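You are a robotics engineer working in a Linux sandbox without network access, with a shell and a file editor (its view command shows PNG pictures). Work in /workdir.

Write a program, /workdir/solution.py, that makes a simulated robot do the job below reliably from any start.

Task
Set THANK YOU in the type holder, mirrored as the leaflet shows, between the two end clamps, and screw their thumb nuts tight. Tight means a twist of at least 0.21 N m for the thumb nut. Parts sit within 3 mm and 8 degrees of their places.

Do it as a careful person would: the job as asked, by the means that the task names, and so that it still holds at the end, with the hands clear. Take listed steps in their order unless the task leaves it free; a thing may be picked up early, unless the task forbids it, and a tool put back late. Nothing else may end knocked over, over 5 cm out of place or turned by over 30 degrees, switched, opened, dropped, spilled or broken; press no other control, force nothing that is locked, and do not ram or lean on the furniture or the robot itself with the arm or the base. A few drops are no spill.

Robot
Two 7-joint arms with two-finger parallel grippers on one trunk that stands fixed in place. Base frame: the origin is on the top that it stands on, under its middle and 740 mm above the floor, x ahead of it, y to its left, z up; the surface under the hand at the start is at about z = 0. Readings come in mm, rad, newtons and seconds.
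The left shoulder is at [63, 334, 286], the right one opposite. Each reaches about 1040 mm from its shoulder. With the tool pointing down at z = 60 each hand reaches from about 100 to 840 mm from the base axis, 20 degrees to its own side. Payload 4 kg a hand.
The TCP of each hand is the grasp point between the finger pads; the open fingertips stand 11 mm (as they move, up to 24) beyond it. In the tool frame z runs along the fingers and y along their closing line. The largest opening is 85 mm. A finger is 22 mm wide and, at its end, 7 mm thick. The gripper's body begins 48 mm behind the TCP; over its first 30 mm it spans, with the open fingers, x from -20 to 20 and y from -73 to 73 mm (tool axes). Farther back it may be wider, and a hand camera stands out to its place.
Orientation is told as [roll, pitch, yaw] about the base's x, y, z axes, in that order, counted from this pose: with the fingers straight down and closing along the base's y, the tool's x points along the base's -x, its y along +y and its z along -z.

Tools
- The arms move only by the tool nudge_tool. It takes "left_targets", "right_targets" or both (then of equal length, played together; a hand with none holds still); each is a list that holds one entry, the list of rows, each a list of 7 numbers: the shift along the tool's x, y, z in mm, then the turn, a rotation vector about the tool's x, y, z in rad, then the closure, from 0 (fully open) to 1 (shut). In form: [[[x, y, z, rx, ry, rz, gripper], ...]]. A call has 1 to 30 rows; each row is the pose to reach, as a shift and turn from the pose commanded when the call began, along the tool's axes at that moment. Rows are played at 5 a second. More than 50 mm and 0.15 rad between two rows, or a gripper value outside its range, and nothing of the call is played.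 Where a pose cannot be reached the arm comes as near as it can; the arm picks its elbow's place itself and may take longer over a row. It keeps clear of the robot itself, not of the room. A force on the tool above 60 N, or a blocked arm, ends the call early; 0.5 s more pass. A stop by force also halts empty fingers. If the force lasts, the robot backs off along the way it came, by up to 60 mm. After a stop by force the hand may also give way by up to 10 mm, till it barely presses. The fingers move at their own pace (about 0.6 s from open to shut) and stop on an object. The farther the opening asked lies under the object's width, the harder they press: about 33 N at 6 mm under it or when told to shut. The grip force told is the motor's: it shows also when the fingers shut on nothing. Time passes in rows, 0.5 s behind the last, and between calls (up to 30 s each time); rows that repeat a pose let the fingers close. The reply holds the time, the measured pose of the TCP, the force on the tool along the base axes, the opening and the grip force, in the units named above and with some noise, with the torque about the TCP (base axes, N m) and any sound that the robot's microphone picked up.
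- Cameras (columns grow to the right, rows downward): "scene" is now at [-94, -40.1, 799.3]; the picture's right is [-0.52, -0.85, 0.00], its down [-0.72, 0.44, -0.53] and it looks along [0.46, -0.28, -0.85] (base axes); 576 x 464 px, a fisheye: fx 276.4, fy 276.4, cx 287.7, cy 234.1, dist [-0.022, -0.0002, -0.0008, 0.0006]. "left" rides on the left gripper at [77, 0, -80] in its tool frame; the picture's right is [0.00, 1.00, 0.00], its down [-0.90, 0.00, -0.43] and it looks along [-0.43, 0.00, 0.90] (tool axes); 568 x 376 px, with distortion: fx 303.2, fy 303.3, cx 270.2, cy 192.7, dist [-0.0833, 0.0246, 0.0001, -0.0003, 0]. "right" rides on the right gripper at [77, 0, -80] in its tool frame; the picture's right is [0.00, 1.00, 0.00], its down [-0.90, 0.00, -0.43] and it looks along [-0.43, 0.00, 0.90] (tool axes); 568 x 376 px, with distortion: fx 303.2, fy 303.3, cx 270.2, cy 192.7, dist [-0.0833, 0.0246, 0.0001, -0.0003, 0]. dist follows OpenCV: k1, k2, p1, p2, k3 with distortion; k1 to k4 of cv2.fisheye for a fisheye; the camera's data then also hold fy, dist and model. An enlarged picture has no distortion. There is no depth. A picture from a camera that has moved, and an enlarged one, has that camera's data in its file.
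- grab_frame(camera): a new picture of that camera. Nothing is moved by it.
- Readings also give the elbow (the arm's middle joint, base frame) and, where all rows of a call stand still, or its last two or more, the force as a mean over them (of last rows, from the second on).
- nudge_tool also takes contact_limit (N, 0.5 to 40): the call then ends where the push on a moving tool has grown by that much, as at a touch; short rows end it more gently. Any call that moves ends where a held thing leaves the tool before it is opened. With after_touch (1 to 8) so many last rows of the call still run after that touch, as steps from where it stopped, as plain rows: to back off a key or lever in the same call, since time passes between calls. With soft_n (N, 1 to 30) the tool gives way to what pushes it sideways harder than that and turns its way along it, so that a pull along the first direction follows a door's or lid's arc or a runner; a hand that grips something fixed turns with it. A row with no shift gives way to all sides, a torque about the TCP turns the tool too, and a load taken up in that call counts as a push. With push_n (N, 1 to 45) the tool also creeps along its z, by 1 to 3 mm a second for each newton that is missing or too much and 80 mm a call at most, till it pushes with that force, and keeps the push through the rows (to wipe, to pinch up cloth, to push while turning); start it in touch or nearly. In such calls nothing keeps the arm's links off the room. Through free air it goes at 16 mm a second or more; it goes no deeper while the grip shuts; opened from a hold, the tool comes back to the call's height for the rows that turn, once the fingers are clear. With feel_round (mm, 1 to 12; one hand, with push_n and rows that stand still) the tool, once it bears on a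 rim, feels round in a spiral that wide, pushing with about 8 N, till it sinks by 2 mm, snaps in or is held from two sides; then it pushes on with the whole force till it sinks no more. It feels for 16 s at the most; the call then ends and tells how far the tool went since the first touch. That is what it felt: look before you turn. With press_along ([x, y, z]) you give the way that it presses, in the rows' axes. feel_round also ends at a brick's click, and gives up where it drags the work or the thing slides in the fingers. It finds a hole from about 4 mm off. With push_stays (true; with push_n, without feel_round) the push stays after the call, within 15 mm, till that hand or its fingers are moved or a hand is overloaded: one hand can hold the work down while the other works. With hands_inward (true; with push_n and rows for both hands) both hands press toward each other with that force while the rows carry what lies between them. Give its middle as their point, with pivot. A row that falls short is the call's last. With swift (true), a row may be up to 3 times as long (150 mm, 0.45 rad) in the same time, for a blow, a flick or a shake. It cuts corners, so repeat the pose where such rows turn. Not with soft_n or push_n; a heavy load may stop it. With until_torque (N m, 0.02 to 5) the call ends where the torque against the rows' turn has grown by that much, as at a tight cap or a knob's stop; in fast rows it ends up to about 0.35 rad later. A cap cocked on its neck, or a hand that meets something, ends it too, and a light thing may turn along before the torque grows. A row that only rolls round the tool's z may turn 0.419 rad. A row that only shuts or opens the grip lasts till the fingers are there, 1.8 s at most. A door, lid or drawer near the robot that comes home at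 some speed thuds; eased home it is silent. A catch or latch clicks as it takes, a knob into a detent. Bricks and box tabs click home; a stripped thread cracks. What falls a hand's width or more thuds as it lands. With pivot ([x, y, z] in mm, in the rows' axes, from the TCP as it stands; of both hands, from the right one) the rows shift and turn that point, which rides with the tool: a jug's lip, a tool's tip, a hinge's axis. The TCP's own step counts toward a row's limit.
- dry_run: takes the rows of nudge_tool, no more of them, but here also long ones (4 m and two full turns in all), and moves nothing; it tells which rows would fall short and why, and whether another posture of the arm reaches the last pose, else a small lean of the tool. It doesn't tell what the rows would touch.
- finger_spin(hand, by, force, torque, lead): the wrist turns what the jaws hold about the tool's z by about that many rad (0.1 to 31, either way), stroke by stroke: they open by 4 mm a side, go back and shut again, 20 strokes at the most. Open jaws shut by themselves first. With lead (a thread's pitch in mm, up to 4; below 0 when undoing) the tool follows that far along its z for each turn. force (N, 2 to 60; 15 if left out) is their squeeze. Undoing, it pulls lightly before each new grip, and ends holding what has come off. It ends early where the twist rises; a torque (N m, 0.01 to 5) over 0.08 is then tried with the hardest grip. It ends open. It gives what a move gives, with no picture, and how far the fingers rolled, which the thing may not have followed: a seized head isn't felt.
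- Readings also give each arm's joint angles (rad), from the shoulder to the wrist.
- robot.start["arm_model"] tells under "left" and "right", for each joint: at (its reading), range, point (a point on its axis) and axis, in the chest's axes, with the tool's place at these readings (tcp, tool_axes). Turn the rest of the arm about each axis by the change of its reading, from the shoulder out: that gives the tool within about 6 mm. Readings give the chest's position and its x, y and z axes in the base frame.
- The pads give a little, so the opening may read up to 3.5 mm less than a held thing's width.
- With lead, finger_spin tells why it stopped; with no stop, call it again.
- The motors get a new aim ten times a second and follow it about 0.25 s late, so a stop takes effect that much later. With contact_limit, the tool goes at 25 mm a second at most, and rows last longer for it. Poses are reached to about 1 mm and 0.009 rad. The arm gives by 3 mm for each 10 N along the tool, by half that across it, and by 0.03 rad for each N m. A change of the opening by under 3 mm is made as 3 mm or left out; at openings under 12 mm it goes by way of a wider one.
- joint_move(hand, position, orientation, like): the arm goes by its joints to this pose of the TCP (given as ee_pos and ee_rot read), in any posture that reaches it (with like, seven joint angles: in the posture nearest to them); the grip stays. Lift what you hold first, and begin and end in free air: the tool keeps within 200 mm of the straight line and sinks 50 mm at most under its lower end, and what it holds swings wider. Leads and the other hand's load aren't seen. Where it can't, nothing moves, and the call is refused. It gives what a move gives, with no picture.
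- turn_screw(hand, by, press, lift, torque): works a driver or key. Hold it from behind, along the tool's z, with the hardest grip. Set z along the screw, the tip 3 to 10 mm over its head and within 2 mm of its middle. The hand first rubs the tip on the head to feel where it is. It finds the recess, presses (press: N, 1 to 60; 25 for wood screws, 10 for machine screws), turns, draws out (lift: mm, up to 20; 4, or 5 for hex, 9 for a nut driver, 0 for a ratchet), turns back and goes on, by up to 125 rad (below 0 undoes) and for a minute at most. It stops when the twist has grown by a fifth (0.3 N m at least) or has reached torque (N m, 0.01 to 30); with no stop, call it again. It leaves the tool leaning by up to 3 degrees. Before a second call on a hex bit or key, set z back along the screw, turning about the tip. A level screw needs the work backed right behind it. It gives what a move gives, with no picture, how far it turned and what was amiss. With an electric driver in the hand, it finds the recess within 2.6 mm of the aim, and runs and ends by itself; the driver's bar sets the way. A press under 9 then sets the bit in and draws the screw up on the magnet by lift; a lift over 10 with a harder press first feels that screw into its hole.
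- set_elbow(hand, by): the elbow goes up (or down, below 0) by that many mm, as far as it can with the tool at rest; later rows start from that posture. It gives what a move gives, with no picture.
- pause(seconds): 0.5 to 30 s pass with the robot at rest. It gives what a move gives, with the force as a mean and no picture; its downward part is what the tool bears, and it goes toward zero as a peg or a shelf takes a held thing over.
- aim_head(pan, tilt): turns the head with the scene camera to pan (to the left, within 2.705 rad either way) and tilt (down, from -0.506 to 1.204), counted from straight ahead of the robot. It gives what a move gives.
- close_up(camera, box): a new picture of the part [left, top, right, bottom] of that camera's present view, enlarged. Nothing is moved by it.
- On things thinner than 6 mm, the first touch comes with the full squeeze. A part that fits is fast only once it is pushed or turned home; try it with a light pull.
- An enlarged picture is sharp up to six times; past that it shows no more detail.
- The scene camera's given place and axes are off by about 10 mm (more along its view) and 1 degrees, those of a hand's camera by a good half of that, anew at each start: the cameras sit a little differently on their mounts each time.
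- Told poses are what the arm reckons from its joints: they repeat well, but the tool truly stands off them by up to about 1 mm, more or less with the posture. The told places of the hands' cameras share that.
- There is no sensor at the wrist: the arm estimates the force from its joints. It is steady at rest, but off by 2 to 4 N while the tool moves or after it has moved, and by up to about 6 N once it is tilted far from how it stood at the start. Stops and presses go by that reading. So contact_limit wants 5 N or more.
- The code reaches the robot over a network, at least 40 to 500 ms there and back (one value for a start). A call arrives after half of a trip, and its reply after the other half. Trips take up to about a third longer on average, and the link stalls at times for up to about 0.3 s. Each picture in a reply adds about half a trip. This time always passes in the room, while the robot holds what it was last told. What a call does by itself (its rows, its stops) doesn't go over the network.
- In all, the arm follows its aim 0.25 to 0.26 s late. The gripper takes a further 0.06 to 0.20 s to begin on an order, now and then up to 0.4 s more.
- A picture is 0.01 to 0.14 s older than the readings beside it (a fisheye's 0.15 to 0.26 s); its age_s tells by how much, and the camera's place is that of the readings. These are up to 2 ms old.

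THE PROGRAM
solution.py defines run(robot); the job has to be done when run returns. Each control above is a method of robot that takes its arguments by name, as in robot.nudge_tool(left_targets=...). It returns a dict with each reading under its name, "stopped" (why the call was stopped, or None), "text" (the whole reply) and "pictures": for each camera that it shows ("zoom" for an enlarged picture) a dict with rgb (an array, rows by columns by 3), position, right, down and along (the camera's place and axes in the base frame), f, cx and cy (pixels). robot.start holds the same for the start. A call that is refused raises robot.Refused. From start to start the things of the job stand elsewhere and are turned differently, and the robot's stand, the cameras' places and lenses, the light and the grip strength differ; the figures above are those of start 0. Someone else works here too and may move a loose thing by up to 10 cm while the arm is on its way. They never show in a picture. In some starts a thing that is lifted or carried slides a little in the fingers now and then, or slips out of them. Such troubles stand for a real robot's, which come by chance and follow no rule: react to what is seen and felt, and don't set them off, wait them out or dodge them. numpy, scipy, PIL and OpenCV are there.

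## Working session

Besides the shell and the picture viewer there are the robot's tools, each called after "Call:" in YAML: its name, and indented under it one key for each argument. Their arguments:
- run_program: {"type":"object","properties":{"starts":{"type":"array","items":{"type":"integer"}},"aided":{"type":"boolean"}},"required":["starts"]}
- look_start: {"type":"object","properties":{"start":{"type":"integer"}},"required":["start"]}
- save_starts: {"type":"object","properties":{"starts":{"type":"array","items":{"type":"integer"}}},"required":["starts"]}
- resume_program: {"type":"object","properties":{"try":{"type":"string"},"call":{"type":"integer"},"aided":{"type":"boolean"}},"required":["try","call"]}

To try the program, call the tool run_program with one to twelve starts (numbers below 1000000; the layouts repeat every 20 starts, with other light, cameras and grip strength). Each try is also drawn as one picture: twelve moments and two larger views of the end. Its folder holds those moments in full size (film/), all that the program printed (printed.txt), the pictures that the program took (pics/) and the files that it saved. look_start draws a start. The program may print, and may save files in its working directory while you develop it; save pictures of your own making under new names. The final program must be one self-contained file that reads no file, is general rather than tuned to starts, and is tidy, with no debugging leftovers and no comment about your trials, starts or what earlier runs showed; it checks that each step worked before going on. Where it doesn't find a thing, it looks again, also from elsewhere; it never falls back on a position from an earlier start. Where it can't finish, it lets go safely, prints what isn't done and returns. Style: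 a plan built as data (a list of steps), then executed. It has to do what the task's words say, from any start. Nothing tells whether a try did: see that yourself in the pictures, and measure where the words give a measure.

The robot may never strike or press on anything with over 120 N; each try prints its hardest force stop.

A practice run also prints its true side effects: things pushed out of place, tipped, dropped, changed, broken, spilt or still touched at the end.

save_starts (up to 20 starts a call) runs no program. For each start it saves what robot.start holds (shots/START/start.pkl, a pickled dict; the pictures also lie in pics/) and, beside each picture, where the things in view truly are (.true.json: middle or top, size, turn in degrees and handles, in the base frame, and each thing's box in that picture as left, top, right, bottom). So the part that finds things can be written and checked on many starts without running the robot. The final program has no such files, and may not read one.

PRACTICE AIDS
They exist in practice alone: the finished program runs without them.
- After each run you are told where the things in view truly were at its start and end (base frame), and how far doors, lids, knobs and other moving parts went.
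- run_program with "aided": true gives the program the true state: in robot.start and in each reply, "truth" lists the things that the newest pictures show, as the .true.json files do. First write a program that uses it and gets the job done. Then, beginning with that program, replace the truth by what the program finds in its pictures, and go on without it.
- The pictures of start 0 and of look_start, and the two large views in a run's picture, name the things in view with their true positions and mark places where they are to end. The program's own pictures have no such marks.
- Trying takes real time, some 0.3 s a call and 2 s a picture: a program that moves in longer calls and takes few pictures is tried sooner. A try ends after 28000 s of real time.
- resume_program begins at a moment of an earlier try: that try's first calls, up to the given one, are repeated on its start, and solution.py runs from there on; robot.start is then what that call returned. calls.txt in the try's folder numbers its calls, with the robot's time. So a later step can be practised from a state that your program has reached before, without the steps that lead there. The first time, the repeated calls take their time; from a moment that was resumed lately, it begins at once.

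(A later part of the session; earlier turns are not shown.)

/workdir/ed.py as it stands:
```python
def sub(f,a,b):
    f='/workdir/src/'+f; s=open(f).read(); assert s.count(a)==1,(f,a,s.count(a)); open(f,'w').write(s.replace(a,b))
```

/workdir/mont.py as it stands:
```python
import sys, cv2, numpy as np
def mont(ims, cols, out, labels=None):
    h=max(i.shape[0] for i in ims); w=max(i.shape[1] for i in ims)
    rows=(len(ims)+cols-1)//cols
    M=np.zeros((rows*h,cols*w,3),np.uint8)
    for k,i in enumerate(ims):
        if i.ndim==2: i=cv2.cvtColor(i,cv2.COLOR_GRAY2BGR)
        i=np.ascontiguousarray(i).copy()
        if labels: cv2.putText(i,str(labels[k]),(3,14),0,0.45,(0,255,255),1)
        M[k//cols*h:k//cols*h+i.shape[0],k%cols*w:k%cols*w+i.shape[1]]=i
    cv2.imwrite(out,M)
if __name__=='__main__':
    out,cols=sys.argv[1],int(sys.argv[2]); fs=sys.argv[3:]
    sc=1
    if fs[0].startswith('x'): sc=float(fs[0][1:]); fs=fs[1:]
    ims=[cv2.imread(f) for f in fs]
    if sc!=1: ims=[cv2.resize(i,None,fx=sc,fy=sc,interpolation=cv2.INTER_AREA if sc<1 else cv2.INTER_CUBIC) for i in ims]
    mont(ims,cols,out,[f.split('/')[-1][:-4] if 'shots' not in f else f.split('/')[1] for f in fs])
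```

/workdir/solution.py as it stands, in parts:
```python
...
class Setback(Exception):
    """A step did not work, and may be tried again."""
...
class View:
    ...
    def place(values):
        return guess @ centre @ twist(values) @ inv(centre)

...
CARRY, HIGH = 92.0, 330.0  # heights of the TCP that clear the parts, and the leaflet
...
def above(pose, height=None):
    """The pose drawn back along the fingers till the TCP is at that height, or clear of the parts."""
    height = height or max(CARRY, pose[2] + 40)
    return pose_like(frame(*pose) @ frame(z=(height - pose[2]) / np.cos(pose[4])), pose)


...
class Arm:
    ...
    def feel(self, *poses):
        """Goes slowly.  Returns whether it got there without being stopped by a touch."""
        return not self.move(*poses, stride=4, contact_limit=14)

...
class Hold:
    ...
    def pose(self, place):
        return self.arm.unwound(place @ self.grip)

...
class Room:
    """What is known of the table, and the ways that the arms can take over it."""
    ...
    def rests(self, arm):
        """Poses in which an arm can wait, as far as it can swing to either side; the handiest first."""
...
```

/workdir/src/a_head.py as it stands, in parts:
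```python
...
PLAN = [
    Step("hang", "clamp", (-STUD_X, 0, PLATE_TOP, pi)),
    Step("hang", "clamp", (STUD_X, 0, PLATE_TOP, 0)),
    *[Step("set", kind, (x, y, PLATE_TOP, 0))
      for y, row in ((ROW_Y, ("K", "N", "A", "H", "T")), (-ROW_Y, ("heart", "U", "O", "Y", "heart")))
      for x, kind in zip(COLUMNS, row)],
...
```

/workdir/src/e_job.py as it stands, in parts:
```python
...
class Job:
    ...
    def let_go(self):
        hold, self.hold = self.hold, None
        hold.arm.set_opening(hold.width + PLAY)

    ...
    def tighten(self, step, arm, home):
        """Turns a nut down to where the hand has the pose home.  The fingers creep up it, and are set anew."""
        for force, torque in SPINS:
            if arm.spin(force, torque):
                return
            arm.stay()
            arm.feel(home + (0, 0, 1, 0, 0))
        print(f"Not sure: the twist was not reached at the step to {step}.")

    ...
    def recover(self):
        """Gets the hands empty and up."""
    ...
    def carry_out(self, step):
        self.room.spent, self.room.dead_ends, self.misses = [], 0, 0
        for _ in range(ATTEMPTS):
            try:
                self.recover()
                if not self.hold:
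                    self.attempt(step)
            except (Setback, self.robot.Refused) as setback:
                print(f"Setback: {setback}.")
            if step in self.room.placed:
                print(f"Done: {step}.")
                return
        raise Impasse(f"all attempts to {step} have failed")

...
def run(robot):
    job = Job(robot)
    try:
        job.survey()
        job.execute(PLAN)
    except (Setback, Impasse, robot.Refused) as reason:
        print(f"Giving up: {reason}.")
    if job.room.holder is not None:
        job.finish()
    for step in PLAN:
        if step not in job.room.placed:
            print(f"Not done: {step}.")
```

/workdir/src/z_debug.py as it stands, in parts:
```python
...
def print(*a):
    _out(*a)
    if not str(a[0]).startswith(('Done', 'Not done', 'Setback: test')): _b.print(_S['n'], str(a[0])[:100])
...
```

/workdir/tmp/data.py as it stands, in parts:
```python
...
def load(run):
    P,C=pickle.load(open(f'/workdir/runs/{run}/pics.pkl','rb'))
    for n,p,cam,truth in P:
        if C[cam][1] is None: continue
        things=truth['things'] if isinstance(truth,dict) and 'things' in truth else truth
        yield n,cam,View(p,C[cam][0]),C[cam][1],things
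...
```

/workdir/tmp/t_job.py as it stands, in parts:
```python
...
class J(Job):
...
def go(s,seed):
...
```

View /workdir/start0/pics/000_scene.png

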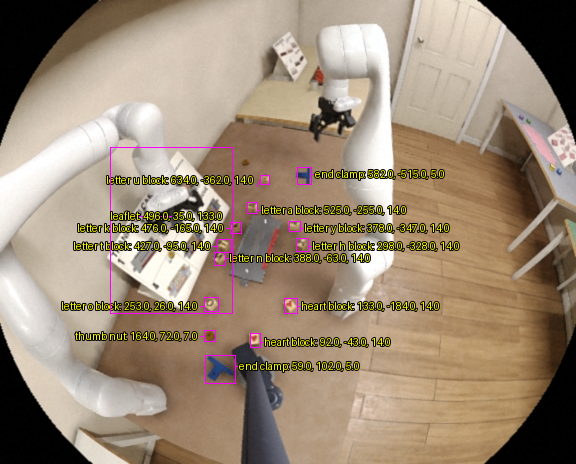

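```bash
cd /workdir; cat > tmp/d036.txt <<'E'
207: 393 177 -135;410 194 -134;427 212 -134;444 228 -134;461 245 -134;420 285 -134;369 234 -133;387 251 46;403 268 -134;352 216 -134;342 167 -135;469 294 46;477 301 0;335 160 0
208: 319 -103 -45;300 -85 135;283 -68 -45;267 -51 135;250 -34 -45;279 -143 -44;261 -126 -47;244 -108 -46;226 -92 -46;209 -75 -46;328 -152 -45;201 -26 135;335 -160 0;194 -18 0
209: 389 -244 -45;371 -227 -45;354 -210 -45;337 -192 -45;320 -176 -45;348 -284 -45;331 -266 -45;314 -249 -45;297 -233 -45;280 -215 -45;398 -293 -45;271 -167 134;264 -160 0;406 -301 0
210: 459 -244 -45;442 -226 -45;425 -210 -45;407 -192 -45;390 -175 -45;419 -284 -45;402 -266 -45;384 -249 -45;367 -232 -45;350 -215 -45;342 -167 135;469 -294 -45;477 -301 0;335 -160 0
211: 353 -296 -90;352 -272 91;352 -248 -89;352 -224 -89;352 -200 -89;295 -200 -90;296 -273 -90;295 -249 90;295 -225 -90;295 -300 -89;324 -160 90;324 -340 -89;324 -150 0;324 -350 0
212: 392 176 -135;410 195 -135;427 212 -135;444 228 45;461 245 -135;351 217 -135;369 234 -135;386 251 45;403 268 -135;420 285 -135;470 294 45;343 167 -135;477 301 0;335 160 0
213: 461 -245 -45;443 -227 -45;425 -209 -45;408 -192 -46;390 -175 -45;419 -285 -45;403 -267 -45;386 -250 135;368 -233 -45;352 -216 -45;469 -294 -45;342 -167 135;335 -160 0;477 -301 0
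214: 460 -245 -45;443 -227 -45;426 -210 -45;409 -193 135;391 -176 -45;420 -285 -45;402 -267 -45;385 -250 -45;368 -233 -45;352 -216 -45;343 -167 135;470 -294 -45;477 -301 0;335 -160 0
216: 248 -103 -45;229 -85 135;213 -67 -45;196 -50 135;178 -34 -45;208 -143 -45;189 -125 -45;172 -108 -45;155 -91 -45;138 -74 -45;257 -152 -45;130 -25 135;264 -160 0;123 -18 0
217: 389 -173 -45;371 -156 -45;355 -139 -45;337 -122 -45;320 -105 -45;280 -145 -45;331 -196 -45;315 -179 135;297 -162 -45;349 -213 -45;399 -223 -45;272 -96 135;264 -89 0;406 -231 0
218: 390 -174 -45;371 -156 -45;354 -139 -45;337 -122 136;320 -104 -45;280 -145 -45;332 -196 -45;314 -179 -45;297 -162 -45;349 -214 -44;271 -96 135;399 -223 -45;264 -89 0;406 -230 0
219: 302 -248 -90;303 -224 90;303 -200 -90;302 -175 91;302 -150 -89;246 -151 -90;246 -223 -90;246 -199 -90;245 -175 -90;246 -249 -89;273 -110 90;274 -290 -90;274 -100 0;274 -300 0
E
python - <<'E'
import numpy as np
np.set_printoptions(suppress=True,precision=1,linewidth=200)
X=[];Y=[];C=[]
for l in open('/workdir/tmp/d036.txt'):
    s,txt=l.split(':'); v=np.array([[float(x) for x in r.split()] for r in txt.split(';')])
    c=v[12:14,:2].mean(0); d=v[0,:2]-v[4,:2]; n=v[12,:2]-v[13,:2]; n=n*np.sign(n@d); yaw=np.arctan2(n[1],n[0])
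    R=np.array([[np.cos(yaw),np.sin(yaw)],[-np.sin(yaw),np.cos(yaw)]]); p=(v[:,:2]-c)@R.T
    a,b=p[:5][np.argsort(p[:5,0])],p[5:10][np.argsort(p[5:10,0])]
    print(s,a[:,0],b[:,0],np.sort(p[10:12,0]),'y',a[:,1],b[:,1]); X+=[a[:,0],b[:,0]];Y+=[a[:,1],-b[:,1]];C+=[np.sort(p[10:12,0])]
print(np.mean(X,0),np.std(X,0),np.mean(Y,0),np.std(Y,0),np.mean(C,0))
E
```

```text
207 [-49.2 -25.2  -1.9  22.9  46.9] [-48.3 -24.3  -1.   23.8  48.5] [-89.4  90.2] y [28.5 28.5 27.9 28.7 28.8] [-28.8 -28.7 -27.9 -28.6 -27.8]
208 [-49.2 -25.2  -1.9  22.2  48.3] [-49.  -25.   -1.   23.8  48.5] [-89.4  89.4] y [28.5 28.5 27.9 28.  28.8] [-29.5 -29.4 -27.9 -28.6 -27.8]
209 [-49.  -25.7  -1.   23.1  47.8] [-49.9 -25.2  -1.9  22.2  46.9] [-90.2  88.7] y [28.1 28.7 27.9 27.8 28.5] [-27.8 -28.5 -27.9 -28.  -28.8]
210 [-50.5 -26.4  -1.   22.4  47.1] [-50.7 -26.6  -2.6  22.2  46.9] [-90.2  89.4] y [28.1 28.  27.9 28.6 27.8] [-28.5 -28.5 -28.6 -28.  -28.8]
211 [-50. -26.  -2.  22.  46.] [-50. -25.  -1.  23.  50.] [-90.  90.] y [28. 28. 28. 28. 29.] [-29. -29. -29. -28. -29.]
212 [-49.2 -25.2  -1.9  22.2  48.3] [-48.3 -24.3  -0.3  23.8  48.5] [-90.2  89.4] y [28.5 28.5 27.9 28.  28.8] [-28.8 -28.7 -28.6 -28.6 -29.2]
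213 [-50.5 -25.7  -1.7  23.8  49.2] [-48.5 -25.2  -0.5  23.6  47.6] [-90.2  89.4] y [28.1 28.7 28.6 28.6 28.5] [-27.8 -28.5 -27.9 -28.  -29.5]
214 [-49.  -24.3  -0.3  23.8  48.5] [-48.5 -25.2  -1.2  22.9  48.3] [-89.4  90.2] y [28.1 28.7 28.6 28.6 27.8] [-27.8 -28.5 -28.6 -28.7 -28.8]
216 [-49.9 -25.9  -1.9  22.2  48.3] [-49.7 -25.7  -1.7  22.4  48.5] [-90.2  89.4] y [27.8 29.3 29.3 28.  28.8] [-28.8 -28.7 -28.6 -28.6 -27.8]
217 [-49.5 -25.5  -0.7  22.6  47.4] [-49.5 -25.5  -0.7  22.6  47.4] [-89.8  89.8] y [28.3 28.3 29.  28.3 29. ] [-28.3 -28.3 -27.6 -28.3 -27.6]
218 [-49.7 -25.   -1.   23.1  49.2] [-49.2 -25.2  -1.2  23.6  48.3] [-90.2  90.2] y [28.8 28.  27.9 27.8 28.5] [-28.5 -28.5 -28.6 -28.  -28.8]
219 [-50. -25.   0.  24.  48.] [-49. -25.  -1.  23.  49.] [-90.  90.] y [28. 28. 29. 29. 28.] [-28. -29. -28. -28. -28.]
[-49.5 -25.3  -1.2  23.   48.1] [0.6 0.6 0.6 0.7 0.9] [28.3 28.6 28.3 28.3 28.5] [0.4 0.4 0.5 0.3 0.5] [-89.9  89.7]
```

```bash
cd /workdir; python - <<'E'
import json,glob,numpy as np
for s,pt in ((211,(160,-345)),(219,(189,-277))):
    print(s)
    for f in sorted(glob.glob(f'runs/036_start{s}/pics/*.json')):
        j=json.load(open(f))
        if 'position' not in j or 'zoom' in f or 'scene' in f: continue
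        p=np.array(j['position']); a=np.array(j['along']); hit=p+a*(14-p[2])/a[2]
        if np.linalg.norm(hit[:2]-pt)<130 and int(f.split('/')[-1][:3])>70: print('  ',f.split('/')[-1],p.round(),hit[:2].round())
E
```

```text
211
   112_left.json [ 245. -302.  164.] [ 164. -343.]
   119_left.json [ 286. -271.  300.] [ 167. -339.]
   123_left.json [ 256. -295.  154.] [ 162. -343.]
   126_left.json [ 272. -295.  145.] [ 161. -343.]
   225_left.json [ 240. -238.  164.] [ 166. -291.]
   232_left.json [ 264. -248.  164.] [ 196. -308.]
   240_left.json [ 245. -366.  171.] [ 195. -310.]
219
   073_right.json [ 314. -219.  189.] [ 313. -303.]
   079_right.json [ 313. -373.  188.] [ 313. -290.]
   133_left.json [ 273. -225.  172.] [ 273. -300.]
   138_left.json [ 273. -225.  171.] [ 274. -298.]
   167_left.json [ 165. -132.  172.] [ 165. -206.]
   172_left.json [ 171. -284.  172.] [ 165. -209.]
   192_left.json [ 262. -254.  171.] [ 190. -277.]
   200_left.json [ 312. -206.  300.] [ 196. -273.]
   203_left.json [ 178. -279.  172.] [ 156. -207.]
   243_right.json [ 302. -302.  170.] [ 302. -226.]
   245_right.json [ 302. -305.  126.] [ 302. -251.]
   249_right.json [ 301. -302.  170.] [ 302. -227.]
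   272_right.json [ 303. -326.  170.] [ 303. -250.]
   274_right.json [ 302. -326.  126.] [ 302. -272.]
   278_right.json [ 301. -327.  170.] [ 302. -251.]
   331_left.json [245. -99. 172.] [ 244. -175.]
   337_left.json [244. -99. 171.] [ 244. -175.]
   346_left.json [ 244. -124.  172.] [ 244. -199.]
   348_left.json [ 245. -127.  128.] [ 245. -183.]
   353_left.json [ 246. -124.  170.] [ 246. -200.]
   362_left.json [ 223. -130.  154.] [ 145. -199.]
   368_left.json [ 201. -150.  171.] [ 145. -199.]
   376_left.json [ 244. -303.  172.] [ 245. -227.]
   378_left.json [ 245. -305.  128.] [ 245. -250.]
   382_left.json [ 244. -301.  172.] [ 245. -226.]
   395_left.json [ 245. -173.  171.] [ 244. -248.]
   397_left.json [ 245. -171.  128.] [ 245. -226.]
   401_left.json [ 244. -171.  171.] [ 245. -246.]
   451_left.json [ 318. -239.  171.] [ 274. -299.]
   467_left.json [ 317. -365.  171.] [ 275. -303.]
   470_left.json [ 328. -295.  230.] [ 276. -207.]
```

```bash
cd /workdir; ls runs/036_start211/pics | grep png | awk -F_ '$1>=105 && $1<=140' | tr '\n' ' '; echo; sed -n '88,125p' runs/036_start211/calls.txt | tr '\n' ';'; echo;  ls runs/036_start219/pics | grep png | awk -F_ '$1>=185 && $1<=240' | tr '\n' ' '; python - <<'E'
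import cv2,sys; sys.path.insert(0,'.')
from mont import mont
fs=['036_start211/pics/112_left','036_start211/pics/119_left','036_start211/pics/123_left','036_start219/pics/192_left','036_start219/pics/200_left','036_start219/pics/203_left']
mont([cv2.imread(f'runs/{f}.png') for f in fs],3,'tmp/m.png',fs)
E
```

```text
112_left.png 119_left.png 123_left.png 126_left.png 133_left.png 140_left.png 
88 159.4 s nudge_tool;89 159.6 s dry_run;90 164.2 s nudge_tool;91 164.4 s dry_run;92 167.4 s nudge_tool;93 167.5 s grab_frame;94 172.1 s nudge_tool;95 172.9 s nudge_tool;96 174.7 s nudge_tool;97 175.9 s dry_run;98 177.3 s nudge_tool;99 177.4 s grab_frame;100 181.2 s dry_run;101 182.8 s nudge_tool;102 183.0 s grab_frame;103 185.1 s dry_run;104 186.9 s nudge_tool;105 187.1 s grab_frame;106 191.8 s nudge_tool;107 192.9 s nudge_tool;108 194.1 s nudge_tool;109 194.3 s dry_run;110 197.2 s nudge_tool;111 197.3 s grab_frame;112 202.4 s nudge_tool;113 203.4 s nudge_tool;114 204.5 s nudge_tool;115 204.7 s dry_run;116 208.3 s nudge_tool;117 208.5 s grab_frame;118 212.8 s nudge_tool;119 214.5 s nudge_tool;120 215.6 s nudge_tool;121 215.8 s dry_run;122 217.6 s nudge_tool;123 217.8 s grab_frame;124 221.3 s nudge_tool;125 221.5 s grab_frame;
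186_left.png 192_left.png 200_left.png 203_left.png 213_left.png 215_left.png 219_left.png 220_scene.png 221_zoom.png 222_zoom.png 223_zoom.png 224_zoom.png 225_zoom.png 226_zoom.png 229_left.png 233_right.png 236_right.png 
```

View /workdir/tmp/m.png

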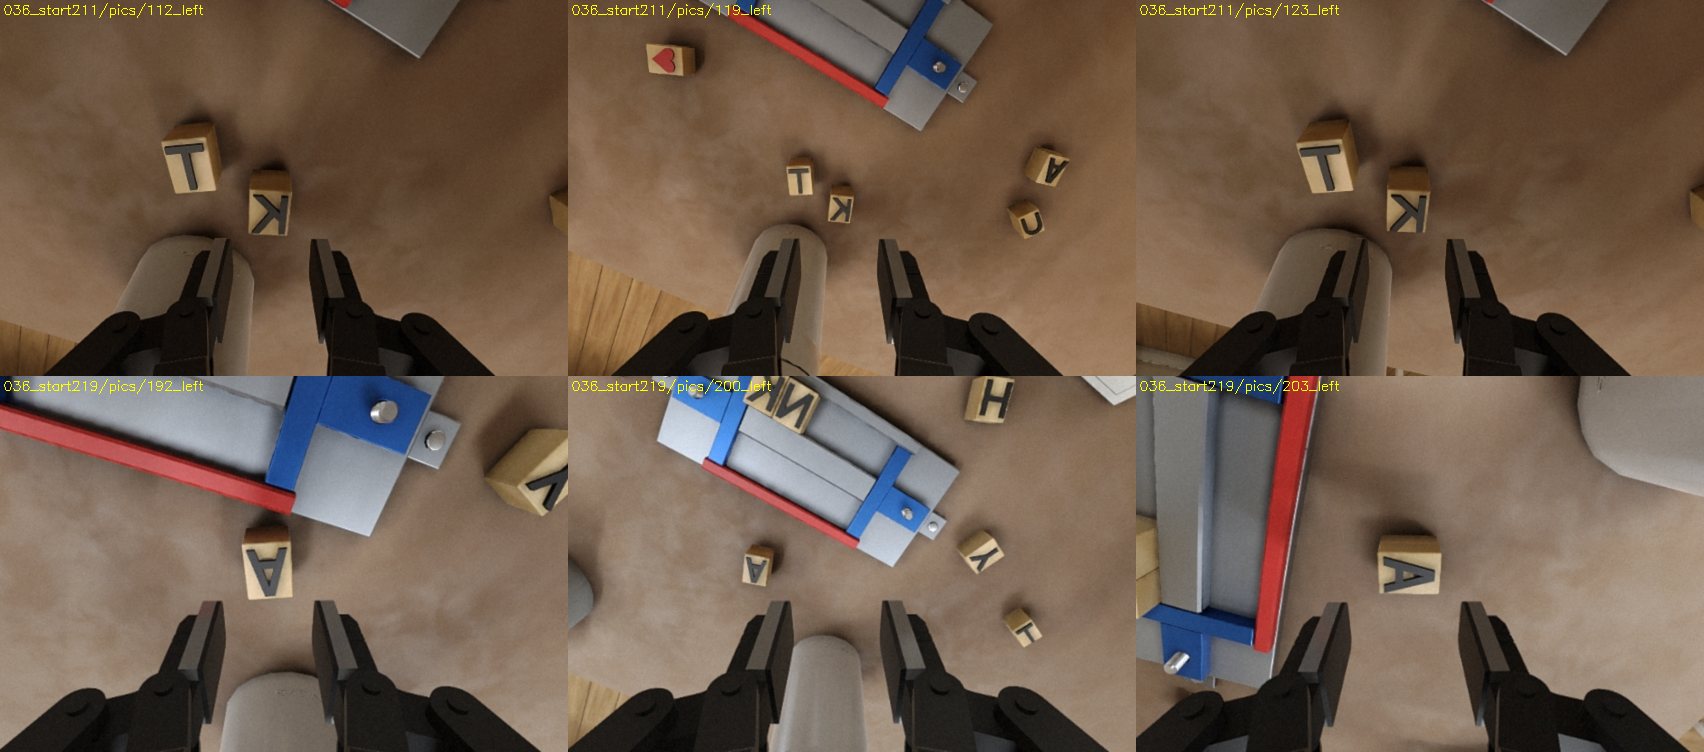

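```bash
cd /workdir; grep -l 'did not get hold' runs/0[23]*/log.txt | tr '\n' ' '; echo; for f in $(grep -l 'did not get hold' runs/02[5-9]*/log.txt runs/030*/log.txt); do echo $f; grep -B4 'did not get hold' $f | grep nudge | sed 's/ q \[[^]]*\]//' | cut -c1-260 | head -4; done; for r in 025_start111 027_start151 029_start171; do grep 'plan set the K' runs/$r/log.txt | cut -c1-200; done
```

```text
runs/020_start51/log.txt runs/022_start63/log.txt runs/022_start64/log.txt runs/022_start65/log.txt runs/022_start66/log.txt runs/022_start67/log.txt runs/022_start68/log.txt runs/022_start69/log.txt runs/022_start70/log.txt runs/022_start71/log.txt runs/023_start90/log.txt runs/023_start92/log.txt runs/023_start94/log.txt runs/023_start97/log.txt runs/025_start101/log.txt runs/025_start102/log.txt runs/025_start103/log.txt runs/025_start111/log.txt runs/026_start120/log.txt runs/026_start128/log.txt runs/026_start129/log.txt runs/026_start52/log.txt runs/026_start53/log.txt runs/026_start54/log.txt runs/027_start113/log.txt runs/027_start116/log.txt runs/027_start118/log.txt runs/027_start148/log.txt runs/027_start151/log.txt runs/028_start152/log.txt runs/028_start157/log.txt runs/029_start171/log.txt runs/030_start183/log.txt runs/030_start187/log.txt runs/031_start193/log.txt runs/031_start194/log.txt runs/031_start196/log.txt runs/031_start197/log.txt runs/031_start199/log.txt runs/031_start200/log.txt runs/032_start191/log.txt runs/032_start203/log.txt 
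runs/025_start101/log.txt
[66 t114 r353] nudge r 18 {'contact_limit': 14} [291.7, 275.7, 26.0] [0.002, -0.002, 1.986] F [-0.1, 0.1, 0.7] w 36.5 9.5 
[67 t116 r359] nudge r 1  [290.5, 275.6, 26.2] [0.0, -0.002, 1.986] F [-0.9, 0.8, 0.3] w 0.0 6.0 
[68 t117 r361] nudge r 1  [290.6, 275.7, 26.4] [0.0, -0.002, 1.986] F [-0.8, 0.8, 0.3] w 36.0 1.9 
runs/025_start102/log.txt
[68 t121 r367] nudge r 18 {'contact_limit': 14} [245.6, 273.7, 26.1] [-0.002, -0.002, -2.201] F [-1.2, -0.3, 2.2] w 36.0 9.5 
[69 t122 r371] nudge r 1  [245.6, 273.7, 26.4] [-0.002, 0.0, -2.201] F [-1.4, -0.3, 2.0] w 0.0 3.8 
[70 t123 r374] nudge r 1  [245.6, 273.7, 26.4] [-0.002, 0.0, -2.201] F [-1.4, -0.2, 2.1] w 36.0 2.8 
runs/025_start103/log.txt
[105 t162 r472] nudge r 15 {'contact_limit': 14} [216.1, 154.2, 36.7] [0.004, -0.002, 2.075] F [0.8, 0.5, 1.7] w 42.5 8.4 
[106 t164 r474] nudge r 1  [216.2, 154.2, 36.8] [0.002, -0.002, 2.075] F [0.8, 0.4, 1.5] w 0.0 2.8 
[107 t165 r478] nudge r 1  [216.2, 154.2, 36.8] [0.002, -0.002, 2.075] F [0.9, 0.5, 1.7] w 41.6 3.2 
runs/025_start111/log.txt
[104 t187 r524] nudge l 15 {'contact_limit': 14} [163.6, -343.4, 60.6] [-0.004, -0.1, -2.723] F [1.5, 1.4, -2.0] w 33.5 5.1 ["left hand out of reach, approached as far as the arm can: row 10 (row 10: the arm would meet the robot's body; short by 5.0 mm and 0.0
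[105 t188 r526] nudge l 1  [163.7, -343.4, 60.9] [-0.004, -0.1, -2.723] F [1.6, 1.4, -2.0] w 33.5 1.3 
runs/026_start120/log.txt
[121 t175 r562] nudge r 18 {'contact_limit': 14} [566.8, -374.5, 25.6] [0.002, -0.004, -2.953] F [1.7, -0.1, -0.9] w 36.0 8.9 
[122 t177 r564] nudge r 1  [566.8, -374.3, 26.3] [0.002, -0.004, -2.953] F [1.8, 0.4, -0.9] w 0.0 2.4 
[123 t178 r568] nudge r 1  [566.7, -374.3, 26.2] [0.002, -0.004, -2.953] F [1.8, 0.4, -1.0] w 36.0 4.1 
runs/026_start128/log.txt
[57 t87 r302] nudge r 18 {'contact_limit': 14} [500.7, -365.5, 32.9] [-0.002, 0.0, 2.972] F [0.1, -2.5, 2.8] w 36.3 9.5 ["stopped in row 18 (right hand): the force on the tool changed by as much as was asked; the commanded pose now lies on the row's line, as f
[58 t88 r306] nudge r 1  [500.8, -365.5, 33.0] [0.0, 0.0, 2.972] F [0.5, -2.9, 2.7] w 36.3 4.3 
runs/026_start129/log.txt
[109 t161 r511] nudge l 18 {'contact_limit': 14} [158.7, 18.3, 26.5] [0.0, 0.002, -2.676] F [1.1, -1.3, -0.3] w 35.5 9.5 
[110 t162 r515] nudge l 1  [158.7, 18.4, 26.5] [0.0, 0.002, -2.667] F [0.7, -1.1, -0.3] w 0.0 4.0 
[111 t163 r517] nudge l 1  [158.7, 18.4, 26.4] [0.0, 0.002, -2.667] F [0.8, -1.1, -0.3] w 36.0 2.2 
runs/026_start52/log.txt
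[69 t115 r338] nudge l 18 {'contact_limit': 14} [628.5, 446.1, 26.7] [-0.002, -0.002, -2.635] F [1.1, 0.3, 2.2] w 36.4 8.7 
[70 t116 r342] nudge l 1  [628.7, 446.2, 27.3] [-0.002, 0.0, -2.629] F [1.1, 0.0, 1.8] w 0.0 3.8 
[71 t118 r344] nudge l 1  [628.7, 446.2, 27.2] [-0.002, 0.0, -2.63] F [1.2, 0.1, 1.8] w 36.1 2.3 
runs/026_start53/log.txt
[76 t112 r367] nudge r 16 {'contact_limit': 14} [538.9, -311.0, 33.5] [0.002, -0.096, -1.618] F [-1.2, 0.5, 1.2] w 36.0 8.9 
[77 t114 r373] nudge r 1  [540.0, -310.9, 35.4] [0.005, -0.096, -1.618] F [-0.7, 0.3, 4.9] w 0.0 5.8 
[78 t115 r376] nudge r 1  [539.8, -310.8, 35.4] [0.002, -0.096, -1.618] F [-0.8, 0.7, 0.2] w 36.0 3.4 
runs/026_start54/log.txt
[264 t445 r1145] nudge r 12 {'contact_limit': 14} [196.8, -454.4, 59.7] [0.005, -0.803, 0.979] F [1.0, -0.9, 1.6] w 34.3 2.1 
[265 t448 r1148] nudge r 11 {'contact_limit': 14} [213.7, -428.2, 30.7] [0.005, -0.803, 0.979] F [-0.3, 1.1, 0.0] w 34.3 3.1 
[266 t449 r1150] nudge r 1  [213.7, -428.2, 30.7] [0.005, -0.803, 0.979] F [-0.3, 0.9, -0.1] w 0.0 1.6 
[267 t450 r1151] nudge r 1  [213.6, -428.2, 30.7] [0.005, -0.803, 0.979] F [-0.4, 0.9, -0.2] w 34.0 1.1 
runs/027_start113/log.txt
[76 t118 r257] nudge l 19 {'contact_limit': 14} [132.6, 7.5, 22.4] [0.005, 0.0, -2.567] F [-0.2, 0.3, -0.3] w 67.3 4.9 
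[77 t119 r259] nudge l 1  [132.5, 8.1, 24.0] [-0.002, 0.0, -2.569] F [-0.5, 3.3, 5.1] w 0.0 2.3 
[78 t121 r261] nudge l 1  [132.8, 7.8, 24.0] [0.002, 0.0, -2.569] F [-1.6, 1.9, -1.1] w 67.3 1.6 
runs/027_start116/log.txt
[104 t160 r333] nudge r 15 {'contact_limit': 14} [239.8, -480.3, 38.8] [-0.004, 0.295, -1.64] F [-1.0, 0.2, 0.7] w 33.1 3.2 
[105 t161 r335] nudge r 1  [239.9, -481.1, 38.6] [-0.004, 0.293, -1.646] F [-1.2, -0.5, -0.1] w 0.0 2.0 
[106 t162 r336] nudge r 1  [239.9, -481.2, 38.6] [-0.004, 0.293, -1.646] F [-1.2, -0.3, 0.0] w 33.9 0.9 
runs/027_start118/log.txt
[370 t892 r1465] nudge r 13 {'contact_limit': 14} [275.7, -104.8, 66.0] [0.002, 0.598, 2.319] F [0.4, 0.7, 1.1] w 35.2 3.5 
[371 t893 r1466] nudge r 1  [275.4, -104.5, 66.1] [0.002, 0.598, 2.319] F [0.3, 0.7, 1.1] w 0.0 1.2 
[372 t895 r1467] nudge r 1  [275.4, -104.6, 66.1] [0.002, 0.598, 2.319] F [0.4, 0.7, 1.1] w 36.0 1.3 
[424 t1000 r1632] nudge r 15 {'contact_limit': 14} [299.4, -123.7, 68.0] [-0.002, 0.796, -0.791] F [0.2, 0.6, 1.5] w 36.0 3.5 
runs/027_start148/log.txt
[326 t555 r888] nudge r 15 {'contact_limit': 14} [216.7, 152.0, 37.4] [0.006, 0.0, 0.14] F [-0.2, 0.8, -0.2] w 42.1 5.1 
[327 t557 r889] nudge r 1  [216.8, 152.1, 37.8] [0.007, 0.0, 0.139] F [-0.2, 0.8, 0.0] w 0.0 1.6 
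[328 t558 r891] nudge r 1  [216.7, 152.1, 37.7] [0.007, 0.0, 0.139] F [-0.1, 0.8, -0.1] w 42.1 1.4 
runs/027_start151/log.txt
[96 t146 r283] nudge l 15 {'contact_limit': 14} [164.4, -342.8, 64.1] [0.0, -0.101, -2.725] F [0.5, -0.3, 0.4] w 33.6 2.7 ["left hand out of reach, approached as far as the arm can: row 9 (row 9: the arm would meet the robot's body; short by 4.0 mm and 0.0 rad
[97 t147 r284] nudge l 1  [163.0, -343.1, 63.5] [0.0, -0.101, -2.725] F [0.0, -0.8, 1.0] w 33.6 1.2 
runs/028_start152/log.txt
[69 t127 r317] nudge l 18 {'contact_limit': 14} [628.3, 445.9, 33.0] [0.0, 0.005, -2.634] F [0.1, -0.2, 2.0] w 35.6 5.7 ["stopped in row 18 (left hand): the force on the tool changed by as much as was asked; the commanded pose now lies on the row's line, as fa
[70 t128 r320] nudge l 1  [627.4, 445.9, 32.8] [-0.001, -0.004, -2.634] F [-0.8, 0.1, 1.8] w 35.6 3.0 
runs/028_start157/log.txt
[236 t347 r700] nudge l 15 {'contact_limit': 14} [212.7, 71.5, 36.8] [-0.002, 0.002, -2.791] F [-0.4, -3.0, 0.3] w 42.0 3.7 
[237 t348 r701] nudge l 1  [212.9, 71.4, 36.7] [-0.002, 0.002, -2.791] F [-0.4, -3.0, 0.3] w 0.0 1.3 
[238 t350 r702] nudge l 1  [212.9, 71.4, 36.6] [-0.002, 0.002, -2.791] F [-0.4, -2.9, 0.3] w 42.3 1.2 
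runs/029_start171/log.txt
[106 t202 r447] nudge l 15 {'contact_limit': 14} [164.4, -341.7, 70.9] [0.0, -0.098, -2.714] F [-0.3, 1.8, -0.1] w 34.3 3.8 ["left hand out of reach, approached as far as the arm can: row 7 (row 7: the arm would meet the robot's body; short by 4.0 mm and 0.0 r
[107 t203 r449] nudge l 1  [164.4, -341.8, 71.1] [0.0, -0.098, -2.714] F [-0.1, 1.9, 0.0] w 34.3 1.6 
runs/030_start183/log.txt
[108 t226 r479] nudge r 15 {'contact_limit': 14} [217.0, 153.0, 36.1] [0.003, 0.002, 2.074] F [-1.8, 0.4, 2.2] w 42.6 4.3 
[109 t228 r481] nudge r 1  [217.0, 153.1, 36.4] [0.003, 0.002, 2.074] F [-1.7, 0.4, 2.1] w 0.0 1.3 
[110 t229 r482] nudge r 1  [217.0, 153.1, 36.4] [0.003, 0.002, 2.074] F [-1.8, 0.4, 2.2] w 41.4 1.4 
runs/030_start187/log.txt
[104 t208 r452] nudge l 15 {'contact_limit': 14} [374.2, 505.5, 36.9] [0.002, 0.003, 2.386] F [-1.3, -2.0, 1.4] w 41.6 5.1 
[105 t210 r456] nudge l 1  [374.3, 505.6, 37.1] [0.0, 0.003, 2.386] F [-1.3, -2.0, 1.5] w 0.0 3.3 
[106 t212 r457] nudge l 1  [374.3, 505.6, 37.1] [0.0, 0.003, 2.386] F [-1.4, -2.0, 1.5] w 42.4 1.5 
[96 t167 r486] plan set the K at x -49, y 28: left RELOC pick [ 161.86 -344.77   38.03    3.61   -0.1 ] put [ 135.12 -188.75   37.94    3.86   -0.1 ] cpu 1.0
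[109 t193 r541] plan set the K at x -49, y 28: left RELOC pick [ 165.45 -342.21   38.76    3.61   -0.2 ] put [ 136.88 -187.2    38.67    3.86   -0.2 ] cpu 0.8
[112 t198 r556] plan set the K at x -49, y 28: left RELOC pick [ 165.96 -342.82   39.24    3.55   -0.3 ] put [ 138.57 -185.68   39.16    3.86   -0.3 ] cpu 0.6
[124 t220 r612] plan set the K at x -49, y 28: left final pick [ 133.32 -190.32   36.56    2.29    0.  ] put [ 351.7  -201.74   48.82    1.57    0.  ] cpu 0.0
[88 t130 r263] plan set the K at x -49, y 28: left RELOC pick [ 161.8  -344.05   38.31    3.61   -0.1 ] put [ 134.87 -188.08   38.31    3.87   -0.1 ] cpu 0.6
[101 t151 r294] plan set the K at x -49, y 28: left RELOC pick [ 163.89 -342.49   39.05    3.61   -0.2 ] put [ 136.62 -186.53   39.04    3.87   -0.2 ] cpu 0.5
[104 t156 r303] plan set the K at x -49, y 28: left RELOC pick [ 165.28 -342.03   39.52    3.56   -0.3 ] put [ 138.36 -185.     39.51    3.87   -0.3 ] cpu 0.5
[116 t177 r332] plan set the K at x -49, y 28: left final pick [ 133.11 -189.64   36.93    2.3    -0.  ] put [ 351.52 -200.8    48.78    1.57    0.  ] cpu 0.0
[98 t183 r423] plan set the K at x -49, y 28: left RELOC pick [ 161.82 -343.64   38.2     3.61   -0.1 ] put [ 135.04 -187.64   38.31    3.86   -0.1 ] cpu 0.9
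[111 t207 r460] plan set the K at x -49, y 28: left RELOC pick [ 163.91 -342.07   38.93    3.61   -0.2 ] put [ 136.79 -186.09   39.04    3.86   -0.2 ] cpu 0.5
[114 t212 r470] plan set the K at x -49, y 28: left RELOC pick [ 165.72 -341.48   39.41    3.55   -0.3 ] put [ 138.53 -184.58   39.52    3.86   -0.3 ] cpu 1.0
[126 t238 r508] plan set the K at x -49, y 28: left final pick [ 133.28 -189.21   36.93    2.29   -0.  ] put [ 351.68 -200.6    48.82    1.57   -0.  ] cpu 0.1
```

```bash
cd /workdir; PYTHONPATH=. python - <<'E'
from ed import sub
sub('a_head.py', """at x {self.place[0]:.0f}, y {self.place[1]:.0f}\"""", """at x {round(self.place[0])}, y {round(self.place[1])}\"""")
sub('e_job.py', """        self.misses = 0  # how often in this step a close look has not shown the part as expected
""", """        self.misses = 0  # how often in this step a close look has not shown the part as expected
        self.slack = []  # the steps whose nut has not been felt to come tight
""")
sub('e_job.py', """        print(f"Not sure: the twist was not reached at the step to {step}.")
""", """        self.slack.append(step)
""")
sub('e_job.py', """            if step in self.room.placed:
                print(f"Done: {step}.")
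                return
""", """            if step in self.room.placed:
                return
""")
sub('e_job.py', """                self.recover()
        for arm in self.room.arms:
            if arm.pose[2] < HIGH - 50:
""", """                self.recover()
        if self.hold:  # there is no way to a free spot, so the part is set down gently where it is
            with suppress(Setback, self.robot.Refused):
                self.hold.arm.feel(above(self.hold.arm.pose, 20))
                self.let_go()
                self.recover()
        for arm in self.room.arms:
            if arm.pose[2] < HIGH - 50:
""")
sub('e_job.py', """pose for pose in self.room.rests(arm) if pose[2] >= HIGH))


def run(robot):""", """pose for pose in self.room.rests(arm) if pose[2] >= HIGH))

    def report(self, plan):
        undone = [f"Not done: {step}." for step in plan if step not in self.room.placed]
        undone += [f"Not done: {step}; it is on its stud, but was not felt to come tight." for step in self.slack]
        print("\\n".join(undone) or "All steps are done.")


def run(robot):""")
sub('e_job.py', """    for step in PLAN:
        if step not in job.room.placed:
            print(f"Not done: {step}.")""", """    job.report(PLAN)""")
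E
./build.sh; tail -48 solution.py; awk 'length>120' solution.py; cat tmp/t_job.py | head -80
```

```text
                print(f"Setback: {setback}.")
            if step in self.room.placed:
                return
        raise Impasse(f"all attempts to {step} have failed")

    def execute(self, plan):
        """Carries out the steps, looks the work over, and does again what has come undone."""
        on_top = [step for step in plan if step.action != "hang"]  # the clamps end up hidden under the nuts
        for _ in range(3):
            for step in plan:
                if step not in self.room.placed:
                    self.carry_out(step)
            try:
                return self.confirm(on_top, itertools.islice(self.views_of(self.room.holder[:3, 3], [150, 220]), 1))
            except Setback as setback:
                print(f"Setback: {setback}.")

    def finish(self):
        """Lays down what is still held, and takes the hands well clear."""
        for _ in range(3):
            with suppress(Setback, self.robot.Refused):
                self.recover()
        if self.hold:  # there is no way to a free spot, so the part is set down gently where it is
            with suppress(Setback, self.robot.Refused):
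                self.hold.arm.feel(above(self.hold.arm.pose, 20))
                self.let_go()
                self.recover()
        for arm in self.room.arms:
            if arm.pose[2] < HIGH - 50:
                with suppress(Setback, self.robot.Refused):
                    self.rest(arm, (pose for pose in self.room.rests(arm) if pose[2] >= HIGH))

    def report(self, plan):
        undone = [f"Not done: {step}." for step in plan if step not in self.room.placed]
        undone += [f"Not done: {step}; it is on its stud, but was not felt to come tight." for step in self.slack]
        print("\n".join(undone) or "All steps are done.")


def run(robot):
    job = Job(robot)
    try:
        job.survey()
        job.execute(PLAN)
    except (Setback, Impasse, robot.Refused) as reason:
        print(f"Giving up: {reason}.")
    if job.room.holder is not None:
        job.finish()
    job.report(PLAN)
"""kinematic dry run of the whole Job logic with true perception"""
import sys; sys.path.insert(0,'/workdir/tmp')
from t_plan import *
T=[0]; LOG=[]; WG=[999,9]
def _set(arm):
    arm.hand=arm.aim=frame(*arm.pose); arm.pose=arm.unwound(arm.aim,arm.senses[1]*arm.joints[6])
def play(arm,path,**o):
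    arm.way_back=[]
    for F in frame(*np.array(path).T):
        for _ in range(3): arm.joints,L=arm.toward(arm.joints,F,True)
        WG[1]=min(WG[1],arm.joints[5])
        WG[0]=min(WG[0],400-apply(inv(arm.job.room.holder),L[:,:3])[:,1].max())
    T[0]+=len(path)/5+.8; arm.pose=np.array(path[-1]); _set(arm)
    g=min(clearance(np.c_[np.array([s.place[:3,3] for s in a.solids()]),[s.radius for s in a.solids()]],b.solids()) for a,b in (arm.both,arm.both[::-1]))
    if g<5: print('   ARMS CLOSE',round(g))
def would_pass(arm,path): return arm.spare(arm.follow(arm.joints,np.array(path),True)[0]).min()>0
def raise_elbow(arm):
    q=arm.posture(arm.pose); T[0]+=1.5
    if arm.spare(q).min()>0: arm.joints=q
def unfold(arm,pose): arm.pose=pose; arm.joints=arm.posture(pose); _set(arm); T[0]+=17
def set_opening(arm,o):
    arm.opening=o; arm.width=o if o else arm.job.want; T[0]+=1.5
Arm.play,Arm.would_pass,Arm.raise_elbow,Arm.unfold,Arm.set_opening=play,would_pass,raise_elbow,unfold,set_opening
Arm.spin=lambda arm,*a: True
class V: picture=1
Arm.look=lambda arm: V
class J(Job):
    def inspect(s,hold): s.want=hold.width; return True
    def check_hold(s): pass
    def check_stand(s,l): pass
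    def take_in(s,*a): pass
    def hang(s,step,goal,depth=2.5): s.lower(goal,(0,0)); s.let_go()
    def verify(s,arm,step): s.lift(arm); s.room.placed[step]=Part(step.kind,arm.holder@frame(*step.place))
    def examine(s,*a,**k): print("   examine")
    def search(s,kind,n): pass
def go(s,seed):
    arms,room=setup(s); T[0]=0; WG[:]=999,9; t0=time.time()
    if seed: shuffle(room,seed*100+s)
    j=J.__new__(J); j.arms=arms; j.room=room; j.hold=None; j.robot=type("R",(),{"Refused":KeyError})
    for a in arms: a.both=arms; a.job=j
    sol.fit=lambda *a:(None,1,None); sol.fit_holder=sol.fit; sol.trace=lambda *a:None; sol.calibrate=lambda *a:(np.eye(4),room.holder,0); sol.View=lambda *a:V
    print('START',s,'rests',[len(list(room.rests(a))) for a in arms])
    try:
        j.get_ready() if hasattr(j,'get_ready') else [(a.pose[2]<HIGH and a.move(above(a.pose,HIGH)), a.joints[1]<0 and a.unfold(next(p for p in room.rests(a) if p[2]>=330))) for a in arms]
        next(j.views_of(room.holder[:3,3],[HIGH]))
        n={a:len(j.calibrate_hand(a)) for a in sorted(arms,key=lambda a:apart(a.hand,room.holder))}
    except Setback as e: print('survey',e); return
    room.arms=[a for a in arms if n[a]]
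    for step in PLAN:
        try: room.parts(step.kind) and j.carry_out(step)
        except Impasse: print("FAILED",step,[pose_of(p.place) for p in room.parts(step.kind)]); break
    j.finish()
    print('  views',[n[a] for a in arms],'t',round(T[0]),'cpu',round(time.time()-t0),'wall',round(WG[0]),'q6',round(WG[1],2),'end z',[round(a.pose[2]) for a in arms]); sys.stdout.flush()
sol.print=lambda *a: None if a[0].startswith('Done') else print('   ',*a)
if __name__=='__main__':
    for s in sys.argv[2:]: go(int(s),int(sys.argv[1]))
```

```bash
cd /workdir; export OMP_NUM_THREADS=1; cat > tmp/t_giveup.py <<'E'
import sys; sys.path.insert(0,'/workdir/tmp')
from t_job import *
import t_job
def hang(s,step,goal,depth=2.5): raise Setback('test: does not go')
J.hang=hang; Room.spots=lambda *a: []
fin=J.finish
def finish(s):
    s.slack=[PLAN[-1]]; print('holding before finish',bool(s.hold)); fin(s); print('holding after',bool(s.hold),[a.opening for a in s.arms]); s.report(PLAN[:2])
J.finish=finish
go(1,0)
E
python tmp/t_giveup.py 2>&1 | uniq -c | tail; python tmp/t_job.py 0 0 3 11 2>&1 | tail -8; cp solution.py tmp/final_b.py
```

```text
      1 START 1 rests [60, 75]
      1     Setback: test: does not go.
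      1 FAILED hang the clamp at x -100, y 0 [array([ 288.89, -503.09,    0.  ,   -1.29,   -0.  ])]
      1 holding before finish True
      1 holding after False [85, 36.0]
      1     Not done: hang the clamp at x -100, y 0.
      1 Not done: hang the clamp at x 100, y 0.
      1 Not done: screw the nut at x 100, y 0; it is on its stud, but was not felt to come tight.
      1   views [6, 6] t 83 cpu 5 wall 214 q6 0.5 end z [330, 330]
START 0 rests [19, 74]
  views [6, 6] t 392 cpu 13 wall 156 q6 0.22 end z [330, 330]
START 3 rests [75, 46]
  views [6, 6] t 363 cpu 18 wall 226 q6 0.26 end z [330, 330]
START 11 rests [57, 83]
  views [6, 6] t 453 cpu 19 wall 163 q6 0.21 end z [330, 330]
```

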